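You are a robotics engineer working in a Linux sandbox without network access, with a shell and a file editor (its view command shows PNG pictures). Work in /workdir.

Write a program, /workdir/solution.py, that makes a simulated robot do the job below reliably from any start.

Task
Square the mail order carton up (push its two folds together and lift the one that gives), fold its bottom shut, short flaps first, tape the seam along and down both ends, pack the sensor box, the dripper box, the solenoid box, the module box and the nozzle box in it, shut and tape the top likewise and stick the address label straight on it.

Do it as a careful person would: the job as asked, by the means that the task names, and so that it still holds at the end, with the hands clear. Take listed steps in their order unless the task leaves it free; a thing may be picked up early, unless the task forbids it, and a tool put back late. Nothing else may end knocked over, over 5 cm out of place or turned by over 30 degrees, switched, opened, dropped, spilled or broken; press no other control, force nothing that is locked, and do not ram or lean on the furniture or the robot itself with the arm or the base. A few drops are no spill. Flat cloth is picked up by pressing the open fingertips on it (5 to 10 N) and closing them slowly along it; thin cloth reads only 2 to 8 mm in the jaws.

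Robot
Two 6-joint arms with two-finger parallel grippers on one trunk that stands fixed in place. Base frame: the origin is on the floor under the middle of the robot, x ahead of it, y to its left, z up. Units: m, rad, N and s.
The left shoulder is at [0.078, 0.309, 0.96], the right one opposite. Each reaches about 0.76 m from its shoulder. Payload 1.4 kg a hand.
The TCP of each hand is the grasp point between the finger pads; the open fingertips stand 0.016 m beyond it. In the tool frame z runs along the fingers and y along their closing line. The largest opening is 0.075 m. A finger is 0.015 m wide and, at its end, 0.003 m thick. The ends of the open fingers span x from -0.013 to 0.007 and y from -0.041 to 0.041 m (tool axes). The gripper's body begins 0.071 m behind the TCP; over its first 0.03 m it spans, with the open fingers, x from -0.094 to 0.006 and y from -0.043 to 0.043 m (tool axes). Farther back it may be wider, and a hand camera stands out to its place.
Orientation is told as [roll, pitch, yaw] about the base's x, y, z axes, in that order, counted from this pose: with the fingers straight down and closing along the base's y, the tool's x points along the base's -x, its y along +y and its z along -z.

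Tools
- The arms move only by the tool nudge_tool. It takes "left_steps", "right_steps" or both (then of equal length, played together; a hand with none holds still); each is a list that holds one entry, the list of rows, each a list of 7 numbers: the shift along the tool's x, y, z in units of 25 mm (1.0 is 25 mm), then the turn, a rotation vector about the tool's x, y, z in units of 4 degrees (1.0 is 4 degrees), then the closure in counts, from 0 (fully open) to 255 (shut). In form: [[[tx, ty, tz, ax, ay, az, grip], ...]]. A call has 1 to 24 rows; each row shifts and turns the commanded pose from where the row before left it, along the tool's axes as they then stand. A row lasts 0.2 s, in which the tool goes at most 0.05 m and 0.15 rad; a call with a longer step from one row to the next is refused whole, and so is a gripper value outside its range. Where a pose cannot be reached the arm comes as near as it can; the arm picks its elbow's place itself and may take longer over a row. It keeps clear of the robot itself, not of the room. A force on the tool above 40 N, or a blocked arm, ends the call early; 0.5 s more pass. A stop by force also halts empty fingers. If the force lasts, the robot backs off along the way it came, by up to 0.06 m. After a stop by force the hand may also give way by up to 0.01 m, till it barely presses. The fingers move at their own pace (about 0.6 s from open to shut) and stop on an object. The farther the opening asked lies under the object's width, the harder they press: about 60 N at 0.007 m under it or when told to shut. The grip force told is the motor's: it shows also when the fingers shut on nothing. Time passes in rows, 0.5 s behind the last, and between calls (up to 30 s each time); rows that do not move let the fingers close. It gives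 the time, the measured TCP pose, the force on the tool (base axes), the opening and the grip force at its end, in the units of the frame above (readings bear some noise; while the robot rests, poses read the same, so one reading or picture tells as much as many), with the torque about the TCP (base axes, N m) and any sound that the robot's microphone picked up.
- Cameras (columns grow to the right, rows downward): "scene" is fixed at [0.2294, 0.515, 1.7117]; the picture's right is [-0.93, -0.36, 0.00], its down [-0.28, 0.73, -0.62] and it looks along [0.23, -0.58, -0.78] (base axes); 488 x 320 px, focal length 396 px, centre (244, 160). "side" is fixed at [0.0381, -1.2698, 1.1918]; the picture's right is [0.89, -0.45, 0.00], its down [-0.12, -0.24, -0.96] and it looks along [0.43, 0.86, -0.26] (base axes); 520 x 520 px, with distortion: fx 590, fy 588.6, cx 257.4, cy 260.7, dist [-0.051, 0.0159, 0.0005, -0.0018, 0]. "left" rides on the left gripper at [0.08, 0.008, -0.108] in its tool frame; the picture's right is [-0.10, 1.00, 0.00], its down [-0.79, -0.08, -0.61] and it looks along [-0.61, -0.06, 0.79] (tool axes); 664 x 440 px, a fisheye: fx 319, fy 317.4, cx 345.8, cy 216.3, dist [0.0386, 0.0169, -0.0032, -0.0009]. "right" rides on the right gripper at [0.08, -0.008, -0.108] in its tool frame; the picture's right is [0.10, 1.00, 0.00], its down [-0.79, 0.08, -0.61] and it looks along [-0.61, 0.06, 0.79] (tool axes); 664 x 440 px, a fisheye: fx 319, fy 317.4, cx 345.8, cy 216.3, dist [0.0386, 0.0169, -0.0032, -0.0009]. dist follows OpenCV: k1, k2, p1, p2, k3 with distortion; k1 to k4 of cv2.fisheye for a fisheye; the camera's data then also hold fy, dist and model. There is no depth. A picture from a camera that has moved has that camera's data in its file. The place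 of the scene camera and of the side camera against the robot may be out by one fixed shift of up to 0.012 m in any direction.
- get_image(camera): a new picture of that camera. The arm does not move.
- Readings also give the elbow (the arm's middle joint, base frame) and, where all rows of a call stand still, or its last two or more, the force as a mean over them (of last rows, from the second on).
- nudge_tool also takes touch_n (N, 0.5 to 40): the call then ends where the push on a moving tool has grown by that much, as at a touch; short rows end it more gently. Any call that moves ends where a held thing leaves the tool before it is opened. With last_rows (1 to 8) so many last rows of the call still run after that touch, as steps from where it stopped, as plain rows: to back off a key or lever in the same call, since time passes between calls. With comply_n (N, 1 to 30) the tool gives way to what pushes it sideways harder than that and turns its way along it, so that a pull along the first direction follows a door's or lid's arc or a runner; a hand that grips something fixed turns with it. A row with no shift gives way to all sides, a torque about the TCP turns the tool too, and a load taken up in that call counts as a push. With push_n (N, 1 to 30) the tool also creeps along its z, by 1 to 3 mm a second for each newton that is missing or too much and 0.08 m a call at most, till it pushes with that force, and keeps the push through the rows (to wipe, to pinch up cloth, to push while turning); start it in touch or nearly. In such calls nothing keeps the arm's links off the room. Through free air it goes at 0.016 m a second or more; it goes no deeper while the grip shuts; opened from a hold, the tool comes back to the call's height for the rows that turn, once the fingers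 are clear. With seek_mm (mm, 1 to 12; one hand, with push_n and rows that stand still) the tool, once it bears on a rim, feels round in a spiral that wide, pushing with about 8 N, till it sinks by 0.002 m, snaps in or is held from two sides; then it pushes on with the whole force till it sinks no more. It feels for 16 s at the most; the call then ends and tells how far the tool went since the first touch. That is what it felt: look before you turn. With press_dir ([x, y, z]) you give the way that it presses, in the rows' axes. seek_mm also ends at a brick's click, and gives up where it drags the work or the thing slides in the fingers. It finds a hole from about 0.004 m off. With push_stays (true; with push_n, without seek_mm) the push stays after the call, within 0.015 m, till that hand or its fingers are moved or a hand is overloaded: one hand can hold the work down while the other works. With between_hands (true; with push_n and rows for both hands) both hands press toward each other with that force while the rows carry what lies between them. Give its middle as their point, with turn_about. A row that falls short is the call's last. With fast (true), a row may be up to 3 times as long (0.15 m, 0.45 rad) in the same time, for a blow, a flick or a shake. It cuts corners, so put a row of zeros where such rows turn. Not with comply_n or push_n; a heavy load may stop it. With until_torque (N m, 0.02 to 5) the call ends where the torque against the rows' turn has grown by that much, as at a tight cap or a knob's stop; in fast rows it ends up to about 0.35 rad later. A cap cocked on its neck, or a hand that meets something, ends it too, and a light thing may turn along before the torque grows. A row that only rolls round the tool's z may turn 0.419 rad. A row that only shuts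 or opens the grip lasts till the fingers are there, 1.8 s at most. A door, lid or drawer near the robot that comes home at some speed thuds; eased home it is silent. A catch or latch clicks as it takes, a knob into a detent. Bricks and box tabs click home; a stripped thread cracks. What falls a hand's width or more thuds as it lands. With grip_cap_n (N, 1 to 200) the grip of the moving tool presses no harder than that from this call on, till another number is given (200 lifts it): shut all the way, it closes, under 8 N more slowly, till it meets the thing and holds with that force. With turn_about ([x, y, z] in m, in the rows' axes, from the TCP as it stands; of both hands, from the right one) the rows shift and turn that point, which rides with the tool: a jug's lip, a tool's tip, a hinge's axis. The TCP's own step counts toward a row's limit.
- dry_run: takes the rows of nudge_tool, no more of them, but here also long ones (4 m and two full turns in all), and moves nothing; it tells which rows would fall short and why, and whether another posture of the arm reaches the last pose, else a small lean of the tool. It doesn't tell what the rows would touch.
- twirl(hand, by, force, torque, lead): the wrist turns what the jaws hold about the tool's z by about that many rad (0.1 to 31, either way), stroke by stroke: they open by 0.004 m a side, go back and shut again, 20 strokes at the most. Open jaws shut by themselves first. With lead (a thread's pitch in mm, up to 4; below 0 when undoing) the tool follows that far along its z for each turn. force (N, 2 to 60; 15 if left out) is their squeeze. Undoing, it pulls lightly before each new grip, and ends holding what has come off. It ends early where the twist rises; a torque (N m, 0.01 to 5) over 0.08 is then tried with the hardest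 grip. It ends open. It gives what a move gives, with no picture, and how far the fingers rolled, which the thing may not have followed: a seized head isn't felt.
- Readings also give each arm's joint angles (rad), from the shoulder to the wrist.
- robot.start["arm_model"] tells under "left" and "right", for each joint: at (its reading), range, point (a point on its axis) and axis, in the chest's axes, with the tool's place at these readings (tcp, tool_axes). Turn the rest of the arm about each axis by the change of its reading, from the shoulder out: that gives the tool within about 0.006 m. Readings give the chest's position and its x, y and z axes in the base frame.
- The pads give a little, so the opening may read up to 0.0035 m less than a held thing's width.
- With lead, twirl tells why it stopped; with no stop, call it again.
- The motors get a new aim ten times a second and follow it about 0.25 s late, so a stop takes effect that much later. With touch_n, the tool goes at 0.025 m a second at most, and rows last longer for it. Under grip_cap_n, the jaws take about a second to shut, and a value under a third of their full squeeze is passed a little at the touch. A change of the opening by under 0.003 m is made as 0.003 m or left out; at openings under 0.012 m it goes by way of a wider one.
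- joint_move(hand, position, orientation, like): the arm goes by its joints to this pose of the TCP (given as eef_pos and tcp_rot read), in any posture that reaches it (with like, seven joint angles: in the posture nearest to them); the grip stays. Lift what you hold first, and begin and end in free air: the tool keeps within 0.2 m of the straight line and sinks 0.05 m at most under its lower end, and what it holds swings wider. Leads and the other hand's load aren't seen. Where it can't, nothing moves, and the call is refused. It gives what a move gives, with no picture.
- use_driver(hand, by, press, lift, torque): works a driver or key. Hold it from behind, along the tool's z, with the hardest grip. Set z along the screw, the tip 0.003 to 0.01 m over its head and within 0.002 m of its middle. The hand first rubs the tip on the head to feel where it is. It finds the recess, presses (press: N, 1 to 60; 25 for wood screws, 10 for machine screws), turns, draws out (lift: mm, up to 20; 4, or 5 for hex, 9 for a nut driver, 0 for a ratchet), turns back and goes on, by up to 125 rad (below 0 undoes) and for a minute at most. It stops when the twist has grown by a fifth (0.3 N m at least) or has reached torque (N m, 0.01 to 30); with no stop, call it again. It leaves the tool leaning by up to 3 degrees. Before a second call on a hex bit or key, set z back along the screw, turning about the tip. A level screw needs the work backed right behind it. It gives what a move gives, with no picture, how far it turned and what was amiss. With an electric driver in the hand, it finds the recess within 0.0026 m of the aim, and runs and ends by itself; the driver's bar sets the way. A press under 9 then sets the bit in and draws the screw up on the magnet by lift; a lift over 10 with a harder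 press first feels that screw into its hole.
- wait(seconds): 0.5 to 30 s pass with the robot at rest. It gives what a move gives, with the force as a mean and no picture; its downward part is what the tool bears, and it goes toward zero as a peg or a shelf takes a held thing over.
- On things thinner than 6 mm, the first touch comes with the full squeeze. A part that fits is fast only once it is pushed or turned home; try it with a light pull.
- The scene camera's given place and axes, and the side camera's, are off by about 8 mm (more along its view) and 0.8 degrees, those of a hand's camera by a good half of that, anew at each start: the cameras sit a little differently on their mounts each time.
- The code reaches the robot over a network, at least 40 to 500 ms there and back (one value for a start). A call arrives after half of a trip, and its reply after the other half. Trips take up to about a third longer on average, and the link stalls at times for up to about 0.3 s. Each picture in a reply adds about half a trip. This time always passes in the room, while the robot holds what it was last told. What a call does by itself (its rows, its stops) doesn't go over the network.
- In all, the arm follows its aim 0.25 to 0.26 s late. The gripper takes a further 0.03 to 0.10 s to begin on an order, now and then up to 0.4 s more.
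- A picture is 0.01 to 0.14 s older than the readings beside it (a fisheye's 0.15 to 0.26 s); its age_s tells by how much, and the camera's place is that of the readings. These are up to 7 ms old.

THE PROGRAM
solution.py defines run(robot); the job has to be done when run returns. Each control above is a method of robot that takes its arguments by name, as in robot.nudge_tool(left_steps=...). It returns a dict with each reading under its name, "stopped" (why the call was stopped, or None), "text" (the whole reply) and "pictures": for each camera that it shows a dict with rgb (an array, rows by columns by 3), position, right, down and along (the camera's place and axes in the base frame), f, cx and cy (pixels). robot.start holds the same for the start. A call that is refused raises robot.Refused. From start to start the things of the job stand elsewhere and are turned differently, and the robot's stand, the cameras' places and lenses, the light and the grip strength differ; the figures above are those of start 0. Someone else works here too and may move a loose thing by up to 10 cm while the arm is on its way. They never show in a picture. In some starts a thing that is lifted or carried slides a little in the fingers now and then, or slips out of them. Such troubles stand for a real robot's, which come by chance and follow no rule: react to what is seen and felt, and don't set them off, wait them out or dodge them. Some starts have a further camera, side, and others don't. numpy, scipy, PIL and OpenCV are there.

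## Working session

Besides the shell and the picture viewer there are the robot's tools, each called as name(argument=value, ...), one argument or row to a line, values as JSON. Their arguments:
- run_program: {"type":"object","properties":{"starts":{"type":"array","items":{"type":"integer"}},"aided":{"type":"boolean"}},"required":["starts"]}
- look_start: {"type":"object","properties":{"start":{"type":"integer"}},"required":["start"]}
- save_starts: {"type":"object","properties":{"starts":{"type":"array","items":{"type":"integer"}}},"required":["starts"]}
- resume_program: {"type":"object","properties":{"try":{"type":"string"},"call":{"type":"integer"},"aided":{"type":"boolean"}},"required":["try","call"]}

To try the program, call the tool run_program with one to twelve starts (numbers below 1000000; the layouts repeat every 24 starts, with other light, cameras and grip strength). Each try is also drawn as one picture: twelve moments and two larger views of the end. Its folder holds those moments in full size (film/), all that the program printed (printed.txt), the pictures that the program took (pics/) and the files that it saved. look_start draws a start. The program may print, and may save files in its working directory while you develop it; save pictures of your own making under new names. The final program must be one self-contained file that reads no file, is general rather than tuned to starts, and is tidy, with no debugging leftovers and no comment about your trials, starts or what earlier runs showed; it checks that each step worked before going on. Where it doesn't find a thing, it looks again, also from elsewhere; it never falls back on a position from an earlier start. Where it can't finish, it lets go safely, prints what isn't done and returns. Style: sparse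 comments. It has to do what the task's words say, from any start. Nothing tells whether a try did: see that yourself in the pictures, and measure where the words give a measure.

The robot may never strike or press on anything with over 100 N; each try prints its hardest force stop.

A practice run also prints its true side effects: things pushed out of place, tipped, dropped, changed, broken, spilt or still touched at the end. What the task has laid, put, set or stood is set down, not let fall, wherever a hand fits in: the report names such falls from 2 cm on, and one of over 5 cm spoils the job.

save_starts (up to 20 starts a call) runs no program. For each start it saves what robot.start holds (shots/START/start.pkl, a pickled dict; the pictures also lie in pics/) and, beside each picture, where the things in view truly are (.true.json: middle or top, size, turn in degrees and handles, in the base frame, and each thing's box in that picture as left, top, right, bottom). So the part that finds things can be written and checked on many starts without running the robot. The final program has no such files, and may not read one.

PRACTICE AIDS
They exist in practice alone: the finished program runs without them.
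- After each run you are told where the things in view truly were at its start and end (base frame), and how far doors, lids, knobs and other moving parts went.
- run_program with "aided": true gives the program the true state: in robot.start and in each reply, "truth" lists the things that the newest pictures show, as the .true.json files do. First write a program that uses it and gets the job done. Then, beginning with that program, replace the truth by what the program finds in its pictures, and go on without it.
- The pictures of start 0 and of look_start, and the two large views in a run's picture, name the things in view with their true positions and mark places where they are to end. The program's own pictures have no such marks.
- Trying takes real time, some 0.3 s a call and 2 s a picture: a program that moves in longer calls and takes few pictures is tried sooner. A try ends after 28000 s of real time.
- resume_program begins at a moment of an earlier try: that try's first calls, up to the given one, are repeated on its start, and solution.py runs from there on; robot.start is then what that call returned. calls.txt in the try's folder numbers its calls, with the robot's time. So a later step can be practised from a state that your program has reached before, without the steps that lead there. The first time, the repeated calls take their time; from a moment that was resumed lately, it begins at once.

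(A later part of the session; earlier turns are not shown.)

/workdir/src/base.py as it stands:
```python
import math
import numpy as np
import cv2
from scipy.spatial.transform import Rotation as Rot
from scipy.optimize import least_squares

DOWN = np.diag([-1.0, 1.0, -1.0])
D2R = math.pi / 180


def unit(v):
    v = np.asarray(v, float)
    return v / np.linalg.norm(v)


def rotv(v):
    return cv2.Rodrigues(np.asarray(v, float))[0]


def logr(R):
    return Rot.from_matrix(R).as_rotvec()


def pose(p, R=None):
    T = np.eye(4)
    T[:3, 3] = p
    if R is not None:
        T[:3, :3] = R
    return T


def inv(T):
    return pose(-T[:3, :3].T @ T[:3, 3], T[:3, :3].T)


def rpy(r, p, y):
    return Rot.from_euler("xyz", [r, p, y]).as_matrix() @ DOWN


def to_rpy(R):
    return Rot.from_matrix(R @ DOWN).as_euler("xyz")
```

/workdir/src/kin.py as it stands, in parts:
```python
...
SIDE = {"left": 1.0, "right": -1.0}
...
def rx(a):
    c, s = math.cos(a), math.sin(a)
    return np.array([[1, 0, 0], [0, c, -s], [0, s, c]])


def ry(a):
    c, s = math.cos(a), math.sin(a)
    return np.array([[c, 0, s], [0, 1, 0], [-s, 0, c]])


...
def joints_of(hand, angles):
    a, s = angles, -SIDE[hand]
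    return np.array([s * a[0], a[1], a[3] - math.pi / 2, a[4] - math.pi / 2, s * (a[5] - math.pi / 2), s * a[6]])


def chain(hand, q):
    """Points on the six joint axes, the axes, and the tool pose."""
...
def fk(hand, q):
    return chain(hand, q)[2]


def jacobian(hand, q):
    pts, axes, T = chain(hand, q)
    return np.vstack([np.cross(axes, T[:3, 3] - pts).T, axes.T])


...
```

run_program(
  starts=[0,3],
)

```text
start 0: the program ran to its end; ended at 114 s after 146 calls; force stops 0; side effects: none; picture: runs/004_start0/film.png
truly, at the start (base frame, m): mail order carton middle [0.53, -0.195, 0.742], turned -90.0 degrees; sensor box middle [0.725, -0.097, 0.76], turned -152.0 degrees; mail order carton inside top [0.485, -0.195, 0.828], turned -90.0 degrees; dripper box middle [0.408, 0.034, 0.757], turned 169.0 degrees; solenoid box middle [0.668, 0.163, 0.76], turned 23.0 degrees; module box middle [0.424, 0.176, 0.756], turned -95.0 degrees; nozzle box middle [0.62, -0.018, 0.755], turned 13.0 degrees; address label middle [0.705, 0.045, 0.815], turned -90.0 degrees; mail order carton front bottom flap middle [0.436, -0.195, 0.742], turned to 0.0 degrees (shut 90.0, open 0.0); mail order carton left bottom flap middle [0.44, -0.16, 0.749], turned to 0.0 degrees (shut 90.0, open 0.0); mail order carton back bottom flap middle [0.436, -0.365, 0.752], turned to 0.0 degrees (shut 90.0, open 0.0); mail order carton left wall middle [0.53, -0.16, 0.749], turned to 2.0 degrees (shut 90.0, open 0.0); mail order carton right bottom flap middle [0.44, -0.4, 0.745], turned to -0.0 degrees (shut 90.0, open 0.0); mail order carton back wall middle [0.53, -0.365, 0.752], turned to 178.0 degrees (shut 90.0, open 0.0); mail order carton right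 wall middle [0.53, -0.4, 0.745], turned to 2.0 degrees (shut 90.0, open 0.0); mail order carton left top flap middle [0.62, -0.16, 0.749], turned to 0.0 degrees (shut 90.0, open 0.0)
truly, at the end (base frame, m): mail order carton middle [0.53, -0.195, 0.742], turned -90.0 degrees; sensor box middle [0.725, -0.097, 0.76], turned -152.0 degrees; mail order carton inside top [0.485, -0.195, 0.828], turned -90.0 degrees; dripper box middle [0.408, 0.034, 0.757], turned 169.0 degrees; solenoid box middle [0.668, 0.163, 0.76], turned 23.0 degrees; module box middle [0.424, 0.176, 0.756], turned -95.0 degrees; nozzle box middle [0.62, -0.018, 0.755], turned 13.0 degrees; address label middle [0.705, 0.045, 0.815], turned -90.0 degrees; mail order carton back bottom flap middle [0.436, -0.365, 0.752], turned to 0.0 degrees (shut 90.0, open 0.0); mail order carton right bottom flap middle [0.44, -0.4, 0.745], turned to -0.0 degrees (shut 90.0, open 0.0); mail order carton front bottom flap middle [0.436, -0.195, 0.742], turned to 0.0 degrees (shut 90.0, open 0.0); mail order carton back wall middle [0.53, -0.365, 0.752], turned to 178.0 degrees (shut 90.0, open 0.0); mail order carton right wall middle [0.53, -0.4, 0.745], turned to 2.0 degrees (shut 90.0, open 0.0); mail order carton left bottom flap middle [0.44, -0.16, 0.749], turned to 0.0 degrees (shut 90.0, open 0.0); mail order carton left wall middle [0.53, -0.16, 0.749], turned to 2.0 degrees (shut 90.0, open 0.0); mail order carton back top flap middle [0.624, -0.365, 0.752], turned to 0.0 degrees (shut 90.0, open 0.0)
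truly, parts that move: mail order carton front bottom flap turns from 90 (shut) to 0 (open) degrees: 0 at the start, 0 to 0 on the way, 0 at the end; mail order carton left bottom flap turns from 90 (shut) to 0 (open) degrees: 0 at the start, 0 to 0 on the way, 0 at the end; mail order carton back bottom flap turns from 90 (shut) to 0 (open) degrees: 0 at the start, 0 to 0 on the way, 0 at the end; mail order carton left wall turns from 90 (shut) to 0 (open) degrees: 2 at the start, 2 to 2 on the way, 2 at the end; mail order carton right bottom flap turns from 90 (shut) to 0 (open) degrees: -0 at the start, -0 to -0 on the way, -0 at the end; mail order carton back wall turns from 90 (shut) to 0 (open) degrees: 178 at the start, 178 to 178 on the way, 178 at the end; mail order carton right wall turns from 90 (shut) to 0 (open) degrees: 2 at the start, 2 to 2 on the way, 2 at the end; mail order carton left top flap turns from 90 (shut) to 0 (open) degrees: 0 at the start, 0 to 0 on the way, 0 at the end
time_s: 0.9
left_eef_pos: [0.28, 0.4304, 0.9552]
left_tcp_rot: [-0.014, 0.021, 0.014]
left_contact_force: [-0.2, -0.1, 0.0]
left_moment: [0.02, 0.05, 0.0]
left_finger_gap: 0.075
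left_gripper_force: 0.0
left_joint angles: [-0.463, 0.113, 0.0, 1.808, 1.244, 1.567, -0.449]
left_elbow: [0.1048, 0.3219, 
time_s: 2.2
left_eef_pos: [0.3614, 0.1971, 1.0008]
left_tcp_rot: [-0.021, -0.03, -0.053]
left_contact_force: [-5.8, 2.6, -3.1]
left_moment: [-0.05, -0.09, -0.05]
left_finger_gap: 0.075
left_gripper_force: 0.1
left_joint angles: [0.29, 0.318, 0.0, 1.368, 1.421, 1.559, 0.237]
left_elbow: [0.1581, 0.27

start 3: the program ran to its end; ended at 123 s after 146 calls; force stops 0; side effects: none; picture: runs/004_start3/film.png
truly, at the start (base frame, m): mail order carton middle [0.53, -0.245, 0.742], turned -90.0 degrees; sensor box middle [0.587, 0.0, 0.76], turned -88.0 degrees; mail order carton inside top [0.485, -0.245, 0.828], turned -90.0 degrees; dripper box middle [0.639, 0.126, 0.757], turned -41.0 degrees; solenoid box middle [0.43, 0.147, 0.76], turned -106.0 degrees; module box middle [0.412, -0.013, 0.756], turned 79.0 degrees; nozzle box middle [0.539, 0.147, 0.755], turned 47.0 degrees; address label middle [0.705, -0.005, 0.815], turned -90.0 degrees; mail order carton left bottom flap middle [0.44, -0.21, 0.749], turned to 0.0 degrees (shut 90.0, open 0.0); mail order carton front bottom flap middle [0.436, -0.245, 0.742], turned to 0.0 degrees (shut 90.0, open 0.0); mail order carton left wall middle [0.53, -0.21, 0.749], turned to 2.0 degrees (shut 90.0, open 0.0); mail order carton back bottom flap middle [0.436, -0.415, 0.752], turned to 0.0 degrees (shut 90.0, open 0.0); mail order carton left top flap middle [0.62, -0.21, 0.749], turned to 0.0 degrees (shut 90.0, open 0.0); mail order carton right bottom flap middle [0.44, -0.45, 0.745], turned to -0.0 degrees (shut 90.0, open 0.0); mail order carton front top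 flap middle [0.624, -0.245, 0.742], turned to 0.0 degrees (shut 90.0, open 0.0); mail order carton back wall middle [0.53, -0.415, 0.752], turned to 178.0 degrees (shut 90.0, open 0.0)
truly, at the end (base frame, m): mail order carton middle [0.53, -0.245, 0.742], turned -90.0 degrees; sensor box middle [0.587, 0.0, 0.76], turned -88.0 degrees; mail order carton inside top [0.485, -0.245, 0.828], turned -90.0 degrees; dripper box middle [0.639, 0.126, 0.757], turned -41.0 degrees; solenoid box middle [0.43, 0.147, 0.76], turned -106.0 degrees; module box middle [0.412, -0.013, 0.756], turned 79.0 degrees; nozzle box middle [0.539, 0.147, 0.755], turned 47.0 degrees; address label middle [0.705, -0.005, 0.815], turned -90.0 degrees; mail order carton back bottom flap middle [0.436, -0.415, 0.752], turned to 0.0 degrees (shut 90.0, open 0.0); mail order carton front bottom flap middle [0.436, -0.245, 0.742], turned to 0.0 degrees (shut 90.0, open 0.0); mail order carton left bottom flap middle [0.44, -0.21, 0.749], turned to 0.0 degrees (shut 90.0, open 0.0); mail order carton right bottom flap middle [0.44, -0.45, 0.745], turned to -0.0 degrees (shut 90.0, open 0.0); mail order carton back wall middle [0.53, -0.415, 0.752], turned to 178.0 degrees (shut 90.0, open 0.0); mail order carton left wall middle [0.53, -0.21, 0.749], turned to 2.0 degrees (shut 90.0, open 0.0); mail order carton right wall middle [0.53, -0.45, 0.745], turned to 2.0 degrees (shut 90.0, open 0.0); mail order carton back top flap middle [0.624, -0.415, 0.752], turned to 0.0 degrees (shut 90.0, open 0.0)
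truly, parts that move: mail order carton left bottom flap turns from 90 (shut) to 0 (open) degrees: 0 at the start, 0 to 0 on the way, 0 at the end; mail order carton front bottom flap turns from 90 (shut) to 0 (open) degrees: 0 at the start, 0 to 0 on the way, 0 at the end; mail order carton left wall turns from 90 (shut) to 0 (open) degrees: 2 at the start, 2 to 2 on the way, 2 at the end; mail order carton back bottom flap turns from 90 (shut) to 0 (open) degrees: 0 at the start, 0 to 0 on the way, 0 at the end; mail order carton left top flap turns from 90 (shut) to 0 (open) degrees: 0 at the start, 0 to 0 on the way, 0 at the end; mail order carton right bottom flap turns from 90 (shut) to 0 (open) degrees: -0 at the start, -0 to -0 on the way, -0 at the end; mail order carton front top flap turns from 90 (shut) to 0 (open) degrees: 0 at the start, 0 to 0 on the way, 0 at the end; mail order carton back wall turns from 90 (shut) to 0 (open) degrees: 178 at the start, 178 to 178 on the way, 178 at the end
time_s: 1.0
left_eef_pos: [0.2874, 0.4247, 1.0089]
left_tcp_rot: [-0.005, 0.012, 0.016]
left_contact_force: [0.8, 0.0, 0.2]
left_moment: [-0.01, 0.0, -0.02]
left_finger_gap: 0.075
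left_gripper_force: 0.1
left_joint angles: [-0.433, 0.119, 0.0, 1.587, 1.449, 1.571, -0.417]
left_elbow: [0.1068, 0.321,
time_s: 2.3
left_eef_pos: [0.3577, 0.2012, 1.0004]
left_tcp_rot: [-0.01, -0.007, -0.052]
left_contact_force: [-6.2, 1.0, -3.6]
left_moment: [-0.06, -0.07, -0.07]
left_finger_gap: 0.075
left_gripper_force: 0.1
left_joint angles: [0.284, 0.323, 0.0, 1.367, 1.443, 1.562, 0.232]
left_elbow: [0.16, 0.271
```

```bash
cd /workdir; cat > tmp/a.py <<'EOF'
import pickle
exec(open('src/base.py').read()); exec(open('src/kin.py').read())
np.set_printoptions(precision=3,suppress=True,linewidth=200)
for s in (0,3):
  st,L=pickle.load(open(f'runs/004_start{s}/log.pkl','rb'))
  for h in SIDE:
    E=[];TAU=[];DQ=[];QQ=[]
    for i,e in enumerate(L):
        q=joints_of(h,e['w'][h+'_joint angles']); q0=joints_of(h,e['r'][h+'_joint angles'])
        F=np.r_[e['w'].get(h+'_mean force',e['w'][h+'_contact_force']),e['w'][h+'_moment']]
        tau=jacobian(h,q).T@F
        dq=e['q'][h]-L[i-1]['q'][h] if i else q*0
        E.append(q-e['q'][h]);TAU.append(tau);DQ.append(dq);QQ.append(q)
        if s==0 and h=='right' and i<14: print(dq,'|',q-e['q'][h],'|',tau,'|',abs(q-q0).max().round(3))
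    E,TAU,DQ=map(np.array,(E,TAU,DQ))
    for j in range(6):
        m=abs(DQ[:,j])>0.08
        A=np.c_[np.sign(DQ[m,j]),np.ones(m.sum())]; c=np.linalg.lstsq(A,E[m,j],rcond=None)[0]
        B=np.c_[E[:,j],np.ones(len(E))]; k=np.linalg.lstsq(B,TAU[:,j],rcond=None)[0]
        print(s,h,j,'fric,off',c*1e3,'res',(1e3*np.std(A@c-E[m,j])).round(1),'kp',k,'res',np.std(B@k-TAU[:,j]).round(2))
EOF
python3 tmp/a.py
```

```text
0 left 0 fric,off [-6.356  1.412] res 3.4 kp [1.163 0.035] res 0.46
0 left 1 fric,off [-17.669  -0.876] res 8.1 kp [-11.376   0.239] res 0.58
0 left 2 fric,off [-18.132   4.676] res 6.4 kp [65.004 -0.164] res 0.74
0 left 3 fric,off [-19.156   1.759] res 5.6 kp [-10.505   0.045] res 0.96
0 left 4 fric,off [-21.643   0.13 ] res 2.6 kp [ 1.958 -0.029] res 0.13
0 left 5 fric,off [-15.184   1.445] res 5.1 kp [ 3.527 -0.001] res 0.12
[-0.  0. -0. -0. -0. -0.] | [ 0.004 -0.021  0.024  0.016  0.026  0.019] | [0.839 0.848 2.248 1.808 0.025 0.377] | 0.017
[ 0.35  -0.738  1.159 -0.432 -0.05   0.238] | [-0.001  0.014 -0.012  0.018  0.02  -0.01 ] | [-0.62  -0.247 -1.191 -0.754  0.342 -0.165] | 0.016
[ 0.008  0.032 -0.005  0.033 -0.049 -0.003] | [-0.005 -0.015 -0.007 -0.016  0.022 -0.008] | [ 0.037 -0.218  0.011  0.13   0.085 -0.106] | 0.007
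[-0.417  0.34  -0.956  0.321  0.511 -0.382] | [ 0.003 -0.027  0.029 -0.021 -0.021  0.012] | [ 0.389  1.024  2.249  1.494 -0.216  0.307] | 0.012
[ 0.666  0.093  0.377 -0.469  0.079  0.423] | [-0.003 -0.018 -0.025  0.03  -0.023 -0.019] | [-0.028 -0.784 -0.554  0.003 -0.052 -0.025] | 0.016
[-0.004 -0.012 -0.043 -0.005  0.025 -0.002] | [-0.001 -0.006  0.016  0.027 -0.019 -0.015] | [-0.016  0.835  1.629  1.026 -0.008  0.041] | 0.0
[-0.358 -0.413  0.292  0.125 -0.385  0.248] | [ 0.002  0.023 -0.017 -0.022  0.016 -0.021] | [-0.151 -0.558 -1.722 -1.164  0.046 -0.165] | 0.01
[-0.18   0.41  -0.404  0.566  0.199 -0.723] | [ 0.008 -0.017  0.021 -0.017 -0.024  0.018] | [ 0.404  0.607  1.84   1.132 -0.219  0.251] | 0.017
[-0.005 -0.03   0.041 -0.073 -0.037  0.006] | [ 0.009  0.011 -0.02   0.022  0.009  0.012] | [-0.019 -0.377 -1.086 -0.583 -0.066  0.006] | 0.005
[ 0.574 -0.283  0.018 -0.22   0.357  0.873] | [-0.008  0.023 -0.023  0.026 -0.025 -0.018] | [-0.188 -0.344 -1.36  -0.95   0.084 -0.115] | 0.023
[ 0.504 -0.415  0.552 -0.015  0.718  0.847] | [-0.018  0.021 -0.02   0.006 -0.026 -0.029] | [ 0.187 -0.176 -1.092 -0.56   0.104 -0.089] | 0.028
[ 0.016 -0.013 -0.002  0.027 -0.012  0.02 ] | [-0.013  0.02  -0.019 -0.019 -0.014 -0.023] | [ 0.203 -0.288 -1.251 -0.721  0.151 -0.012] | 0.002
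[-1.092  0.538 -0.871  0.228 -0.729 -1.309] | [ 0.005 -0.017  0.013 -0.015  0.021  0.02 ] | [-0.023  0.773  1.99   1.339 -0.04   0.221] | 0.03
[ 0.129  0.027  0.484 -0.066 -0.02   0.283] | [-0.005 -0.01  -0.027  0.03   0.018 -0.016] | [-0.128 -0.308 -0.056  0.338  0.219 -0.033] | 0.005
0 right 0 fric,off [-5.484 -0.318] res 4.7 kp [21.913 -0.012] res 0.3
0 right 1 fric,off [-20.924   2.161] res 3.9 kp [-12.317   0.012] res 0.5
0 right 2 fric,off [-19.258   0.127] res 8.1 kp [59.057  0.167] res 0.68
0 right 3 fric,off [-20.547   2.09 ] res 5.4 kp [-13.256   0.11 ] res 0.86
0 right 4 fric,off [-21.963   1.128] res 3.7 kp [2.008 0.01 ] res 0.13
0 right 5 fric,off [-16.765  -0.21 ] res 4.7 kp [5.701 0.038] res 0.1
3 left 0 fric,off [-7.288  3.356] res 3.7 kp [23.077 -0.042] res 0.52
3 left 1 fric,off [-18.551   0.921] res 5.8 kp [-15.503   0.118] res 0.49
3 left 2 fric,off [-20.789   1.972] res 5.7 kp [65.16   0.145] res 0.6
3 left 3 fric,off [-17.425   2.412] res 6.9 kp [-7.874  0.236] res 1.01
3 left 4 fric,off [-15.438   0.725] res 2.3 kp [-3.634 -0.043] res 0.18
3 left 5 fric,off [-17.265   3.18 ] res 3.4 kp [ 3.981 -0.01 ] res 0.13
3 right 0 fric,off [-7.792 -1.678] res 3.1 kp [26.196  0.081] res 0.31
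3 right 1 fric,off [-17.848  -0.141] res 8.3 kp [-6.754  0.257] res 0.57
3 right 2 fric,off [-23.232   3.116] res 6.0 kp [51.385  0.029] res 0.52
3 right 3 fric,off [-24.702   0.142] res 8.4 kp [-1.994  0.259] res 0.79
3 right 4 fric,off [-18.629  -0.772] res 2.5 kp [ 1.401 -0.003] res 0.2
3 right 5 fric,off [-13.514  -2.631] res 2.7 kp [6.893 0.046] res 0.09
```

```bash
cd /workdir; cat > src/cam.py <<'EOF'


# ---------------------------------------------------------------- cameras
class View:
    """One picture with its camera model; T is the camera's pose (x right, y down, z along)."""

    def __init__(self, pic):
        self.rgb = pic["rgb"]
        self.h, self.w = self.rgb.shape[:2]
        self.f = np.array([pic["f"], pic.get("fy", pic["f"])], float)
        self.c = np.array([pic["cx"], pic["cy"]], float)
        self.model = pic.get("model")
        self.dist = np.array(pic.get("dist", [0] * 5), float)
        u, _, vt = np.linalg.svd(np.array([pic["right"], pic["down"], pic["along"]], float).T)
        self.T = pose(pic["position"], u @ vt)

    def _bend(self, th):
        k, t2 = self.dist, th * th
        return th * (1 + t2 * (k[0] + t2 * (k[1] + t2 * (k[2] + t2 * k[3]))))

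    def project(self, pts, T=None):
        T = self.T if T is None else T
        p = (np.asarray(pts, float) - T[:3, 3]) @ T[:3, :3]
        if self.model == "fisheye":
            r = np.hypot(p[..., 0], p[..., 1]) + 1e-12
            xy = p[..., :2] * (self._bend(np.minimum(np.arctan2(r, p[..., 2]), 1.7)) / r)[..., None]
        else:
            xy = p[..., :2] / np.maximum(p[..., 2:], 1e-3)
            r2 = np.minimum((xy ** 2).sum(-1, keepdims=True), 2.0)
            xy = xy * (1 + r2 * (self.dist[0] + r2 * self.dist[1]))
        return xy * self.f + self.c

    def rays(self, uv):
        xy = (np.asarray(uv, float) - self.c) / self.f
        if self.model == "fisheye":
            rd = np.linalg.norm(xy, axis=-1, keepdims=True) + 1e-12
            th = rd.copy()
            for _ in range(8):
                th = th * rd / self._bend(th)
            d = np.concatenate([xy / rd * np.sin(th), np.cos(th)], -1)
        else:
            und = xy
            for _ in range(5):
                r2 = (und ** 2).sum(-1, keepdims=True)
                und = xy / (1 + r2 * (self.dist[0] + r2 * self.dist[1]))
            d = np.concatenate([und, np.ones_like(und[..., :1])], -1)
            d /= np.linalg.norm(d, axis=-1, keepdims=True)
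        return d @ self.T[:3, :3].T

    def on_plane(self, uv, z):
        d = self.rays(uv)
        return self.T[:3, 3] + d * ((z - self.T[2, 3]) / np.minimum(d[..., 2:], -1e-3))

    def sample(self, img, uv, border=0):
        uv = np.asarray(uv, np.float32)
        flat = uv.reshape(-1, 2) if uv.ndim != 3 else None
        m = uv if flat is None else flat[None]
        out = cv2.remap(img, m[..., 0], m[..., 1], cv2.INTER_LINEAR, borderValue=(border,) * 3)
        return out if flat is None else out[0].reshape(uv.shape[:-1] + img.shape[2:])
EOF
cat > tmp/o.py <<'EOF'
import pickle
for f in ('base','kin','cam'): exec(open(f'src/{f}.py').read())
st,L=pickle.load(open(f'runs/004_start0/log.pkl','rb'))
ims=[]
for i in (0,1,3,4):
  for h in SIDE:
    v=View(L[i]['pic'][h])
    X,Y=np.meshgrid(np.arange(0.72,0.33,-0.0012),np.arange(0.0,-0.56,-0.0012),indexing='ij')
    im=v.sample(v.rgb,v.project(np.dstack([X,Y,X*0+0.752])))[...,::-1].copy()
    for x in (0.394,0.666): im[int((0.72-x)/0.0012)]=(0,255,0)
    for y in (-0.075,-0.485): im[:,int((0-y)/0.0012)]=(0,255,0)
    ims.append(im)
cv2.imwrite('tmp/m.png',np.vstack([np.hstack(ims[0:3]),np.hstack(ims[3:6])]))
EOF
python3 tmp/o.py
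```

```text
(no output)
```

View /workdir/tmp/m.png

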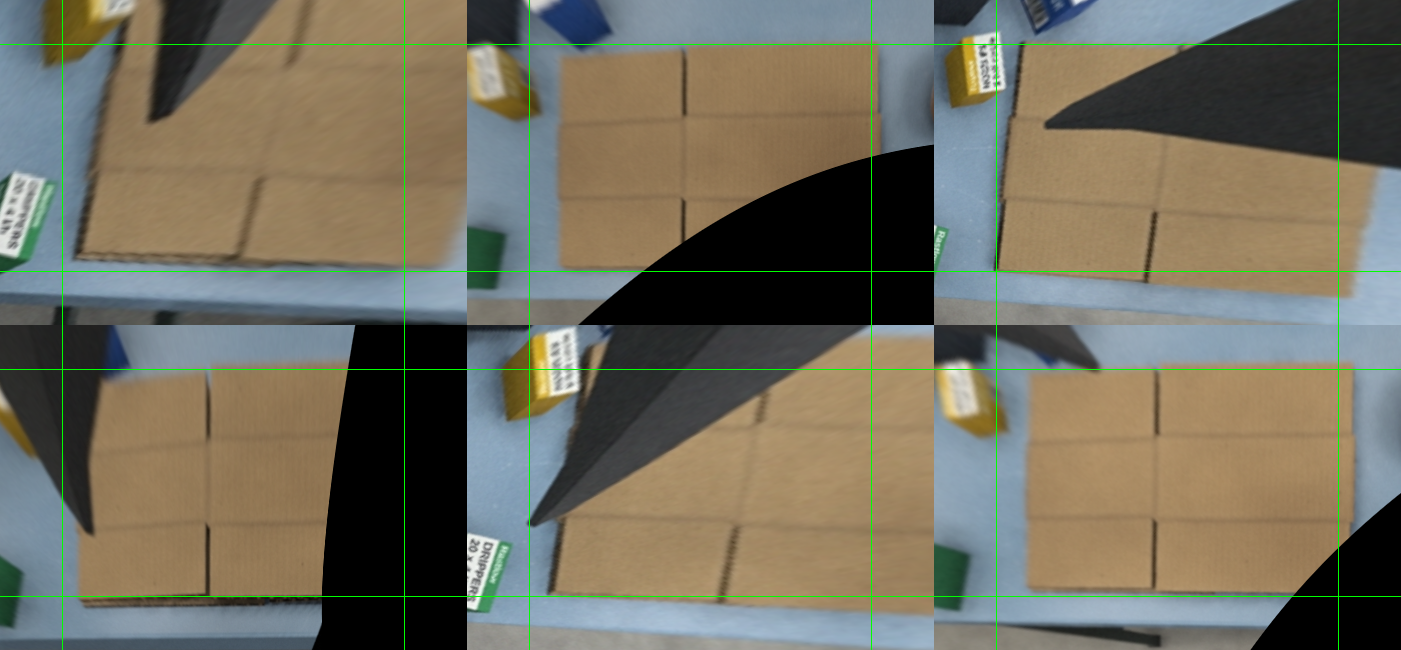

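```bash
cd /workdir; cat > src/carton.py <<'EOF'


# ---------------------------------------------------------------- the carton's shape
TABLE = 0.74
LONG, WIDE, CARD = 0.24, 0.17, 0.0035
HIGH_LONG, HIGH_SHORT, FLAP, SLOT = 0.0505, 0.047, 0.0865, 0.002
WALLS = ("front", "right", "back", "left")


def wall_frames(shear):
    """Wall frames in the carton's frame: x from bottom to top, z inward, origin on the card's mid-plane."""
    c, s = math.cos(shear), math.sin(shear)
    corners = np.array([[0, LONG / 2, 0], [0, -LONG / 2, 0], [0, -LONG / 2 - WIDE * c, WIDE * s],
                        [0, LONG / 2 - WIDE * c, WIDE * s]]) + [0, 0, CARD / 2]
    frames = []
    for i, turn in enumerate((0, -shear, math.pi, math.pi - shear)):
        R = rx(turn)
        frames.append(pose((corners[i] + corners[(i + 1) % 4]) / 2 - R[:, 2] * CARD / 2, R))
    return frames


def carton_plates(T, shear, bottom, top):
    """Poses and half sizes of the four walls, the four bottom flaps and the four top flaps."""
    poses, halves = [None] * 12, [None] * 12
    for i, W in enumerate(wall_frames(shear)):
        W = T @ W
        high, half = (HIGH_SHORT, WIDE / 2) if i % 2 else (HIGH_LONG, LONG / 2)
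        poses[i], halves[i] = W, (high, half, CARD / 2)
        for k, end, angle in ((4, -1, bottom[i]), (8, 1, top[i])):
            R = ry(-end * angle)
            poses[k + i] = W @ pose(np.array([end * high, 0, 0]) + end * FLAP / 2 * R[:, 0], R)
            halves[k + i] = (FLAP / 2, half - SLOT, CARD / 2)
    return np.array(poses), np.array(halves)


def hit_depth(origin, dirs, poses, halves):
    """Distance along each ray to each box (inf where it misses)."""
    o = np.einsum("bij,bi->bj", poses[:, :3, :3], origin - poses[:, :3, 3])
    d = np.einsum("ni,bij->nbj", dirs, poses[:, :3, :3])
    d = np.where(np.abs(d) < 1e-9, 1e-9, d)
    a, b = (-halves - o) / d, (halves - o) / d
    near, far = np.minimum(a, b).max(-1), np.maximum(a, b).min(-1)
    return np.where((near <= far) & (far > 0), np.maximum(near, 0), np.inf)


def edge_samples(halves, step):
    """Points along the boxes' edges: box index, place and direction in the box's frame."""
    idx, pts, dirs = [], [], []
    for b, h in enumerate(halves):
        for a in range(3):
            if h[a] < 0.005:
                continue
            n = max(2, int(2 * h[a] / step))
            for s1 in (-1, 1):
                for s2 in (-1, 1):
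                    p = np.zeros((n, 3))
                    p[:, a] = (np.arange(n) + 0.5) / n * 2 - 1
                    p[:, (a + 1) % 3], p[:, (a + 2) % 3] = s1, s2
                    pts.append(p * h)
                    dirs.append(np.tile(np.eye(3)[a], (n, 1)))
                    idx += [b] * n
    return np.array(idx), np.vstack(pts), np.vstack(dirs)


def place(poses, idx, pts):
    return np.einsum("nij,nj->ni", poses[idx, :3, :3], pts) + poses[idx, :3, 3]


def outline(view, poses, halves, step=0.008):
    """Edge samples that lie on the boxes' silhouette in this view, with their outward picture normals."""
    idx, pts, dirs = edge_samples(halves, step)
    P = place(poses, idx, pts)
    uv = view.project(P)
    tan = view.project(place(poses, idx, pts + dirs * 0.002)) - uv
    size = np.linalg.norm(tan, axis=1)
    keep = (uv[:, 0] > 6) & (uv[:, 0] < view.w - 7) & (uv[:, 1] > 6) & (uv[:, 1] < view.h - 7) & (size > 0.15)
    idx, pts, uv, tan = idx[keep], pts[keep], uv[keep], tan[keep] / size[keep, None]
    n = np.stack([-tan[:, 1], tan[:, 0]], 1)
    eye = view.T[:3, 3]

    def covered(off):
        return np.isfinite(hit_depth(eye, view.rays(uv + n * off), poses, halves)).any(1)

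    plus, minus = covered(0.1) | covered(3.0), covered(-0.1) | covered(-3.0)
    keep = plus != minus
    n[plus] *= -1
    return idx[keep], pts[keep], uv[keep], n[keep]
EOF
cat > tmp/fit1.py <<'EOF'
import pickle,sys,time
for f in ('base','kin','cam','carton'): exec(open(f'src/{f}.py').read())
np.set_printoptions(precision=3,suppress=True,linewidth=200)
def find_edges(v,uv,n,L):
    t=np.arange(-L-4,L+4.01,0.5)
    tan=np.stack([n[:,1],-n[:,0]],1)
    img=v.rgb.astype(np.float32)
    prof=np.mean([v.sample(img,uv[:,None]+n[:,None]*t[None,:,None]+tan[:,None]*k) for k in (-1.5,0,1.5)],0)
    s=(prof[...,0]-prof[...,2])/(prof.sum(-1)+30)
    lum=prof.mean(-1)
    ins=s[:,:-16]*0.5+s[:,2:-14]*0.5; out=s[:,16:]*0.5+s[:,14:-2]*0.5
    lin=prof[...,0]-prof[...,2]
    g=lin[:,6:-10]-lin[:,10:-6]
    ok=(ins>0.07)&(out<-0.03)&(lum[:,16:]>60)
    g2=np.where(ok,g,0)
    k=g2.argmax(1); r=np.arange(len(k)); good=(g2[r,k]>10)&(k>0)&(k<g.shape[1]-1)
    k=np.clip(k,1,g.shape[1]-2); a,b,c=g[r,k-1],g[r,k],g[r,k+1]
    good&=(b>=a)&(b>=c)
    return t[8:-8][k]+0.5*np.clip(0.5*(a-c)/np.minimum(a-2*b+c,-1e-6),-1,1),good
def dT(x): return pose(x[:3],rotv(x[3:]))
def fit_cam(v,poses,halves):
    T0=v.T.copy(); x=np.zeros(6)
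    for L in (50,30,15,8,4,3,3):
        v.T=T0@dT(x)
        idx,pts,uv,n=outline(v,poses,halves,0.005)
        d,good=find_edges(v,uv,n,L)
        P=place(poses,idx,pts)[good]; tgt=(uv+n*d[:,None])[good]; n=n[good]
        if good.sum()<20: return None
        f=lambda x: np.r_[((v.project(P,T0@dT(x))-tgt)*n).sum(1)/max(L/6,0.5),x[:3]/0.02,x[3:]/0.08]
        s=least_squares(f,x,loss='soft_l1'); x=s.x
    v.T=T0@dT(x)
    cov=np.linalg.inv(s.jac.T@s.jac)
    return x,np.sqrt(np.diag(cov)),good.sum(),np.std(s.fun[:-6])*0.5,(P,tgt,n)
if __name__=='__main__':
  for s,cy in ((0,-0.195),(3,-0.245)):
    st,L=pickle.load(open(f'runs/004_start{s}/log.pkl','rb'))
    poses,halves=carton_plates(pose([0.53,cy,TABLE+CARD/2]),2.2*D2R,[0]*4,[0]*4)
    out=[];ims=[]
    for i,e in enumerate(L):
        for h in SIDE:
            v=View(e['pic'][h]); q=joints_of(h,e['w'][h+'_joint angles'])
            if i==0: print(h,(inv(fk(h,q))@v.T)[:3].round(4).tolist())
            r=fit_cam(v,poses,halves)
            if r is None: continue
            if s==0 and i<8: print(i,h,r[0]*1e3,r[1]*1e3,r[2],round(r[3],2))
            out.append((i,h,q,r))
            if i<3:
                im=v.rgb[...,::-1].copy()
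                for p in outline(v,poses,halves,0.005)[2]: im[int(p[1]+.5),int(p[0]+.5)]=(0,255,0)
                ims.append(im)
    pickle.dump(out,open(f'tmp/fit{s}.pkl','wb'))
    if s==0: cv2.imwrite('tmp/m.png',np.vstack([np.hstack(ims[0:2]),np.hstack(ims[4:6])]))
EOF
time python3 tmp/fit1.py
```

```text
left [[-0.0965, -0.7868, -0.6096, 0.08], [0.9953, -0.0762, -0.0592, 0.0075], [0.0001, -0.6124, 0.7905, -0.1079]]
0 left [-129.552  -12.663   41.413   33.811  249.034   59.924] [3.025 3.248 2.234 3.843 3.193 2.192] 161 1.02
right [[0.0998, -0.7871, -0.6087, 0.079], [0.995, 0.0796, 0.0602, -0.0092], [0.0011, -0.6116, 0.7911, -0.1086]]
0 right [ 15.238  -0.137  -3.884 -14.307  -3.774   5.952] [1.802 0.596 0.424 1.429 3.135 1.588] 178 0.28
1 left [ -3.914 119.97   10.614 294.924  41.13   84.455] [3.044 2.746 1.447 6.419 5.561 2.442] 142 0.87
1 right [-1.541 -0.222 -5.039 -7.05  23.052  9.595] [1.469 0.797 1.771 1.419 3.899 1.408] 127 0.25
2 left [ -9.701 106.527  15.987 269.628  47.695  82.122] [1.948 1.805 1.136 3.97  3.623 1.913] 150 0.96
2 right [ 1.416  1.358 -3.344 -6.761 12.769  6.954] [1.112 1.122 2.268 1.331 3.161 2.13 ] 160 0.24
3 left [-37.322 -80.15  146.3   -32.341 198.735 236.088] [1.023 1.029 1.786 2.078 2.315 2.571] 106 0.97
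3 right [  6.734   0.9    -1.089 -15.704  23.401  11.463] [0.717 1.075 0.328 1.904 1.321 0.705] 228 0.35
4 left [ -6.303  -4.794  -3.614  17.3    17.293 -80.81 ] [2.828 0.924 1.273 2.14  4.833 2.319] 111 0.28
4 right [-0.063 -0.468 -2.95   3.759 26.363  8.939] [2.008 0.438 0.682 1.238 4.19  2.272] 153 0.21
5 left [-10.202  -7.312  -4.841  15.939  28.71  -84.948] [1.401 0.959 1.448 2.209 2.701 2.041] 144 0.33
5 right [ 0.494 -1.1   -2.34   4.67  29.074  9.398] [1.893 0.444 0.604 1.261 3.905 2.116] 154 0.19
6 left [ -53.396   31.415 -134.114   89.875  176.632  -14.542] [6.581 4.454 7.846 4.159 5.272 8.584] 108 1.18
6 right [ 6.551 -2.507 -2.907  0.632 12.991  4.196] [0.984 0.54  0.347 1.258 1.736 1.018] 178 0.33
7 left [ -3.916   6.837  -7.767  34.623  82.331 -73.393] [1.151 1.163 1.125 1.626 1.531 1.446] 256 0.32
7 right [  1.312   0.037  -0.926 -24.012  22.944   3.324] [0.376 0.673 0.167 1.282 0.693 0.728] 393 0.73
left [[-0.0973, -0.7874, -0.6087, 0.08], [0.9953, -0.077, -0.0596, 0.0071], [0.0001, -0.6116, 0.7911, -0.1077]]
right [[0.0978, -0.7876, -0.6084, 0.0794], [0.9952, 0.0781, 0.0589, -0.0089], [0.0011, -0.6113, 0.7914, -0.1085]]
real	0m35.218s
user	0m34.697s
sys	0m0.591s
```

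View /workdir/tmp/m.png

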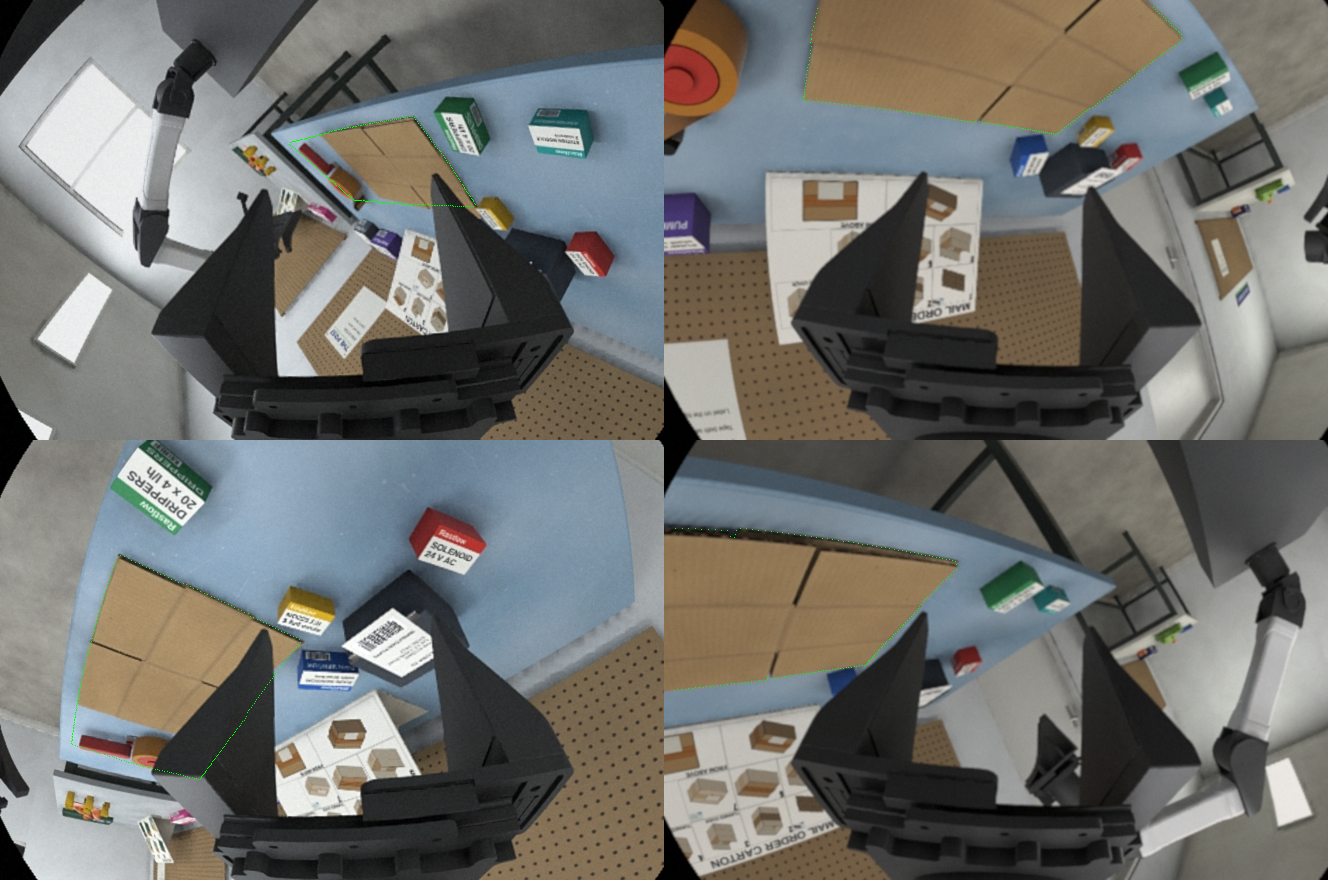

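```bash
cd /workdir; cat > tmp/fit2.py <<'EOF'
__name__='x'
exec(open('tmp/fit1.py').read())
def mount(h):
    s=SIDE[h]
    al=unit([-0.61,-0.06*s,0.79]); r=unit([-0.098*s,0.995,0]); r=unit(r-al*(r@al))
    return pose([0.08,0.008*s,-0.108],np.array([r,np.cross(al,r),al]).T)
def grav(h,q):
    pts,axes,T=chain(h,q)
    ms=[(1,(pts[1]+pts[2])/2,1.0),(2,(pts[2]*0.55+pts[3]*0.45),1.0),(3,(pts[3]+pts[4])/2,0.45),(4,pts[4],0.4),(5,pts[4]+T[:3,2]*0.07,0.65)]
    tau=np.zeros(6)
    for j,p,m in ms:
        for k in range(j+1): tau[k]+=np.cross(p-pts[k],[0,0,-9.81*m])@axes[k]
    return tau
def model(h,q,g,sg,x,use):
    dq=x[:6].copy()
    if 'g' in use: dq=dq+x[12:18]*g
    if 'b' in use: dq=dq+x[18:24]*sg
    if 's' in use: dq=dq+x[24:30]*np.tanh(g/0.1)
    if 'k' in use: dq=dq+x[30:36]*(q-[0,0.6,0,-1.2,0,0])
    T=fk(h,q+dq)@mount(h)@dT(x[6:12])
    if 'B' in use: 
        b=pose([0.06,0.3*SIDE[h],0.92]); T=b@dT(x[36:42])@inv(b)@T
    return T
sig=np.r_[[0.05]*6,[0.003]*3,[0.008]*3,[0.01]*6,[0.01]*6,[0.01]*6,[0.02]*6,[0.003]*3,[0.005]*3]
for s,cy in ((0,-0.195),(3,-0.245)):
  st,L=pickle.load(open(f'runs/004_start{s}/log.pkl','rb'))
  poses,halves=carton_plates(pose([0.53,cy,TABLE+CARD/2]),2.2*D2R,[0]*4,[0]*4)
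  out=pickle.load(open(f'tmp/fit{s}.pkl','rb'))
  for h in SIDE:
    D=[];prev=None
    for i,e in enumerate(L):
        q=joints_of(h,e['w'][h+'_joint angles']); sg=np.clip((e['q'][h]-q)/0.015,-1,1)
        D.append([View(e['pic'][h]),q,grav(h,q),sg,None])
    for i,hh,q,r in out:
        if hh==h and r[3]<0.4 and np.abs(r[0][:3]).max()<0.03: D[i][4]=r[4]
    def solve(use):
        f=lambda x: np.concatenate([((v.project(m[0],model(h,q,g,sg,x,use))-m[1])*m[2]).sum(1)[::3] for v,q,g,sg,m in D if m is not None]+[x/sig])
        r=least_squares(f,np.zeros(42),loss='soft_l1',max_nfev=15); return r.x,np.median(np.abs(r.fun[:-42]))*1.48
    x,e=solve('g')
    for d in D:
        v=d[0]; v.T=model(h,d[1],d[2],d[3],x,'g')
        idx,pts,uv,n=outline(v,poses,halves,0.005); dd,good=find_edges(v,uv,n,6)
        d[4]=(place(poses,idx,pts)[good],(uv+n*dd[:,None])[good],n[good]) if good.sum()>20 else None
    for use in ('','g','gb','gs','gk','gB','gbskB'):
        x,e=solve(use); print(s,h,use,'rms px',round(e,2), 'off',(x[:6]*1e3).round(0),'cam',(x[6:12]*1e3).round(1),*[(x[12+6*k:18+6*k]*1e3).round(1) for k,c in enumerate('gbskB') if c in use])
EOF
time python3 tmp/fit2.py
```

```text
0 left  rms px 1.19 off [ 18.   5.  11.  38.  -9. -64.] cam [ 2.5  6.  -1.6  5.7  0.9 -2.9]
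0 left g rms px 0.96 off [  8.  40. -50.  53. -22. -67.] cam [ 3.6 -0.8 -2.7 -7.8 -2.  -7.4] [  0.   -1.9   4.9   4.5 -17.9   0. ]
0 left gb rms px 0.72 off [  9.  36. -35.  55. -19. -65.] cam [ 3.2 -0.8 -2.3 -7.2 -0.4 -4.8] [ -0.   -1.3   1.5   6.5 -14.2   0. ] [-4.5 -2.5 -0.7 -1.1 -1.3 -1.1]
0 left gs rms px 0.88 off [ 10.  39. -34.  48. -22. -66.] cam [ 2.9  0.7 -3.3 -4.8 -1.7 -6.4] [ 0.  -2.   2.9 -0.6 -2.4 -0. ] [ 0.   1.2 -1.1  3.3 -5.9  0. ]
0 left gk rms px 0.86 off [  6.  15. -72.  64. -22. -69.] cam [ 3.1 -3.2 -3.6 -9.5 -1.5 -6.5] [ 0.   2.6  3.8 11.4 12.3  0. ] [ -4.  -15.5  16.7  10.2   8.2   4.1]
0 left gB rms px 0.76 off [ -1.  -8.  16.  48. -15. -73.] cam [ 0.8 -0.8 -2.2 -6.9 -1.  -3.2] [-0.   0.4  1.   7.1  7.9 -0. ] [ 15.2   1.5  -4.7  -2.6 -13.8  -0. ]
0 left gbskB rms px 0.47 off [  1.   7.  18.  48.  -9. -72.] cam [-0.9 -0.5 -0.7 -3.9  2.2  0.9] [-0.  -0.7 -0.7  5.2 10.8  0. ] [-4.6 -1.6 -0.8 -1.3 -1.5 -2.3] [0.  0.3 0.7 2.6 3.9 0. ] [-1.9 12.1  1.9  0.4  2.8  1.9] [ 13.9   3.6  -3.5  -3.3 -12.1  -0. ]
0 right  rms px 1.35 off [-11.  10.  -6.  26. -27. -23.] cam [ 0.5  3.7 -2.1 -1.7 -2.8 -3.7]
0 right g rms px 1.08 off [ -7.  10. -40.  39. -23. -20.] cam [ 0.8 -1.5  1.2 -7.1 -2.5 -3.7] [ 0.  -0.7  4.2  9.2 19.3  0. ]
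0 right gb rms px 0.82 off [ -7.  18. -33.  41. -24. -19.] cam [ 1.6 -2.4 -0.1 -7.9 -3.1 -5.1] [ 0.  -1.   1.  11.1 21.1  0. ] [-6.7 -0.8 -0.6 -1.6 -1.1 -0.7]
0 right gs rms px 1.02 off [ -8.   6. -40.  37. -22. -20.] cam [ 1.3 -0.8  1.7 -5.8 -1.9 -3.7] [ 0.  -0.7  5.2  2.3 31.8 -0. ] [ 0.   0.3 -2.   3.3 -3.3  0. ]
0 right gk rms px 0.98 off [ -8.  83. -79.  24. -23. -17.] cam [ 1.3 -1.5  0.1 -7.4 -2.5 -4. ] [ -0.   -7.8  12.   14.1 -48.3  -0. ] [-13.4  63.2   7.7  12.1 -30.4  -1.4]
0 right gB rms px 0.84 off [ -6. -10. -26.  44. -24. -16.] cam [ 1.2  2.4 -2.  -2.5 -1.7 -3.3] [-0.   0.5  4.   3.6 14.5 -0. ] [  5.2  -0.8  -8.6  -4.5 -11.2  -0.1]
0 right gbskB rms px 0.58 off [ -8.  18. -25.  33. -23. -19.] cam [ 1.3  0.  -1.1 -3.9 -0.8 -2.7] [-0.  -1.1  3.3  8.3 -2.4 -0. ] [-5.1 -0.7 -0.4 -1.7 -2.4  0.2] [-0.   0.7 -0.9  2.1  2.8  0. ] [-1.1 13.9  3.3  5.8 -5.9 -1. ] [  4.3   0.1  -4.5  -2.6 -15.5  -0.1]
3 left  rms px 1.12 off [ 22.  31. -54. 100.  37. -95.] cam [ 8.9 -5.8 -6.1  3.9 -1.6 -8.6]
3 left g rms px 1.04 off [ 23.  20. -45.  88.  37. -74.] cam [  4.9  -2.   -8.1   7.   13.1 -23.5] [  0.    0.7   1.9  -4.9 -10.9   0. ]
3 left gb rms px 0.93 off [ 25.  19. -38.  80.  39. -79.] cam [  5.2  -1.3  -6.6   6.7   6.6 -17.7] [ 0.   0.7  2.2 -4.3 -7.2 -0. ] [-4.6 -0.5  0.5 -0.8 -1.4 -2.2]
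3 left gs rms px 0.86 off [ 22.  24. -35.  84.  27. -70.] cam [  5.1  -3.7  -7.6   5.5  13.5 -25.1] [ -0.   -0.1   0.8 -17.7   8.    0. ] [  0.    4.8  -7.3   7.1 -14.7   0. ]
3 left gk rms px 1.04 off [ 22.  25. -35.  69.  36. -82.] cam [  5.5  -0.9  -8.6   7.3   9.7 -18.1] [  0.    0.    2.1   1.9 -41.3  -0. ] [ 0.1  9.   2.4  8.9 -8.9  0.1]
3 left gB rms px 0.63 off [ -5.   6. -34.  85.  44. -57.] cam [ -8.3  -4.   -4.2   6.   40.6 -46.2] [ 0.   1.4  1.8  7.9 11.  -0. ] [ 15.6  17.8  -8.3  -4.4 -16.2  -0.6]
3 left gbskB rms px 0.35 off [  -1.   11.  -11.   55.   47. -113.] cam [-1.1 -2.4 -3.   6.7  2.1  1.2] [ 0.   1.3  0.4 10.4 14.6 -0. ] [-4.8 -1.1 -0.2 -0.8 -0.9 -2.1] [ 0.   0.4 -0.4  2.3  0.9 -0. ] [ 0.5  4.2  6.2  9.9  1.8 -0.2] [ 12.5  18.6  -2.6  -0.3 -12.1  -0. ]
3 right  rms px 1.35 off [  8. -20.  29. -48.  28.  31.] cam [  2.1  -0.5 -13.9 -14.1  -1.5  -2.4]
3 right g rms px 0.85 off [  5. -56.  82. -49.  24.  35.] cam [  0.5   1.6 -10.2  -5.2   2.7  -5.8] [ 0.   2.7 -8.2 11.9 14.1  0. ]
3 right gb rms px 0.74 off [  4. -51.  72. -47.  24.  29.] cam [  2.2   1.  -10.6  -6.3  -1.6  -2.6] [ 0.   2.4 -6.7  8.2  9.8  0. ] [-4.3 -0.5 -0.7 -1.7 -1.3  0.4]
3 right gs rms px 0.87 off [  5. -54.  84. -49.  25.  29.] cam [  1.2   1.5 -10.2  -5.3  -0.7  -1.3] [ 0.   2.7 -8.4 11.5  1.6 -0. ] [ 0.  -1.6 -1.1  0.7  2.6  0. ]
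3 right gk rms px 0.71 off [   7. -172.  122.  -87.   26.   31.] cam [  1.6   6.6 -11.    0.2  -0.9  -1.2] [  0.   15.  -11.7  18.6  28.5  -0. ] [  8.4 -74.9  13.1  22.3  14.8   0.2]
3 right gB rms px 0.66 off [  6.   5.  24. -55.  26.  26.] cam [ 2.1  3.5 -5.2  2.5 -3.4  2.3] [ 0.   1.1 -2.2 11.2 24.1  0. ] [-11.8   0.9  -1.4  -1.3 -29.6   0. ]
3 right gbskB rms px 0.45 off [  5. -95.  38. -49.  27.  28.] cam [ 1.6  3.3 -6.5  0.5 -0.4 -0.8] [  0.   10.7  -6.9   5.9 -11.    0. ] [-5.8 -0.5 -0.5 -1.3 -1.9 -1.5] [ 0.   0.9  1.2  1.5  4.6 -0. ] [ -2.1 -69.9   4.4   2.6   2.3  -1.7] [-11.8   1.5  -2.5   0.3 -17.3   0.1]
real	0m58.326s
user	1m31.007s
sys	0m0.159s
```

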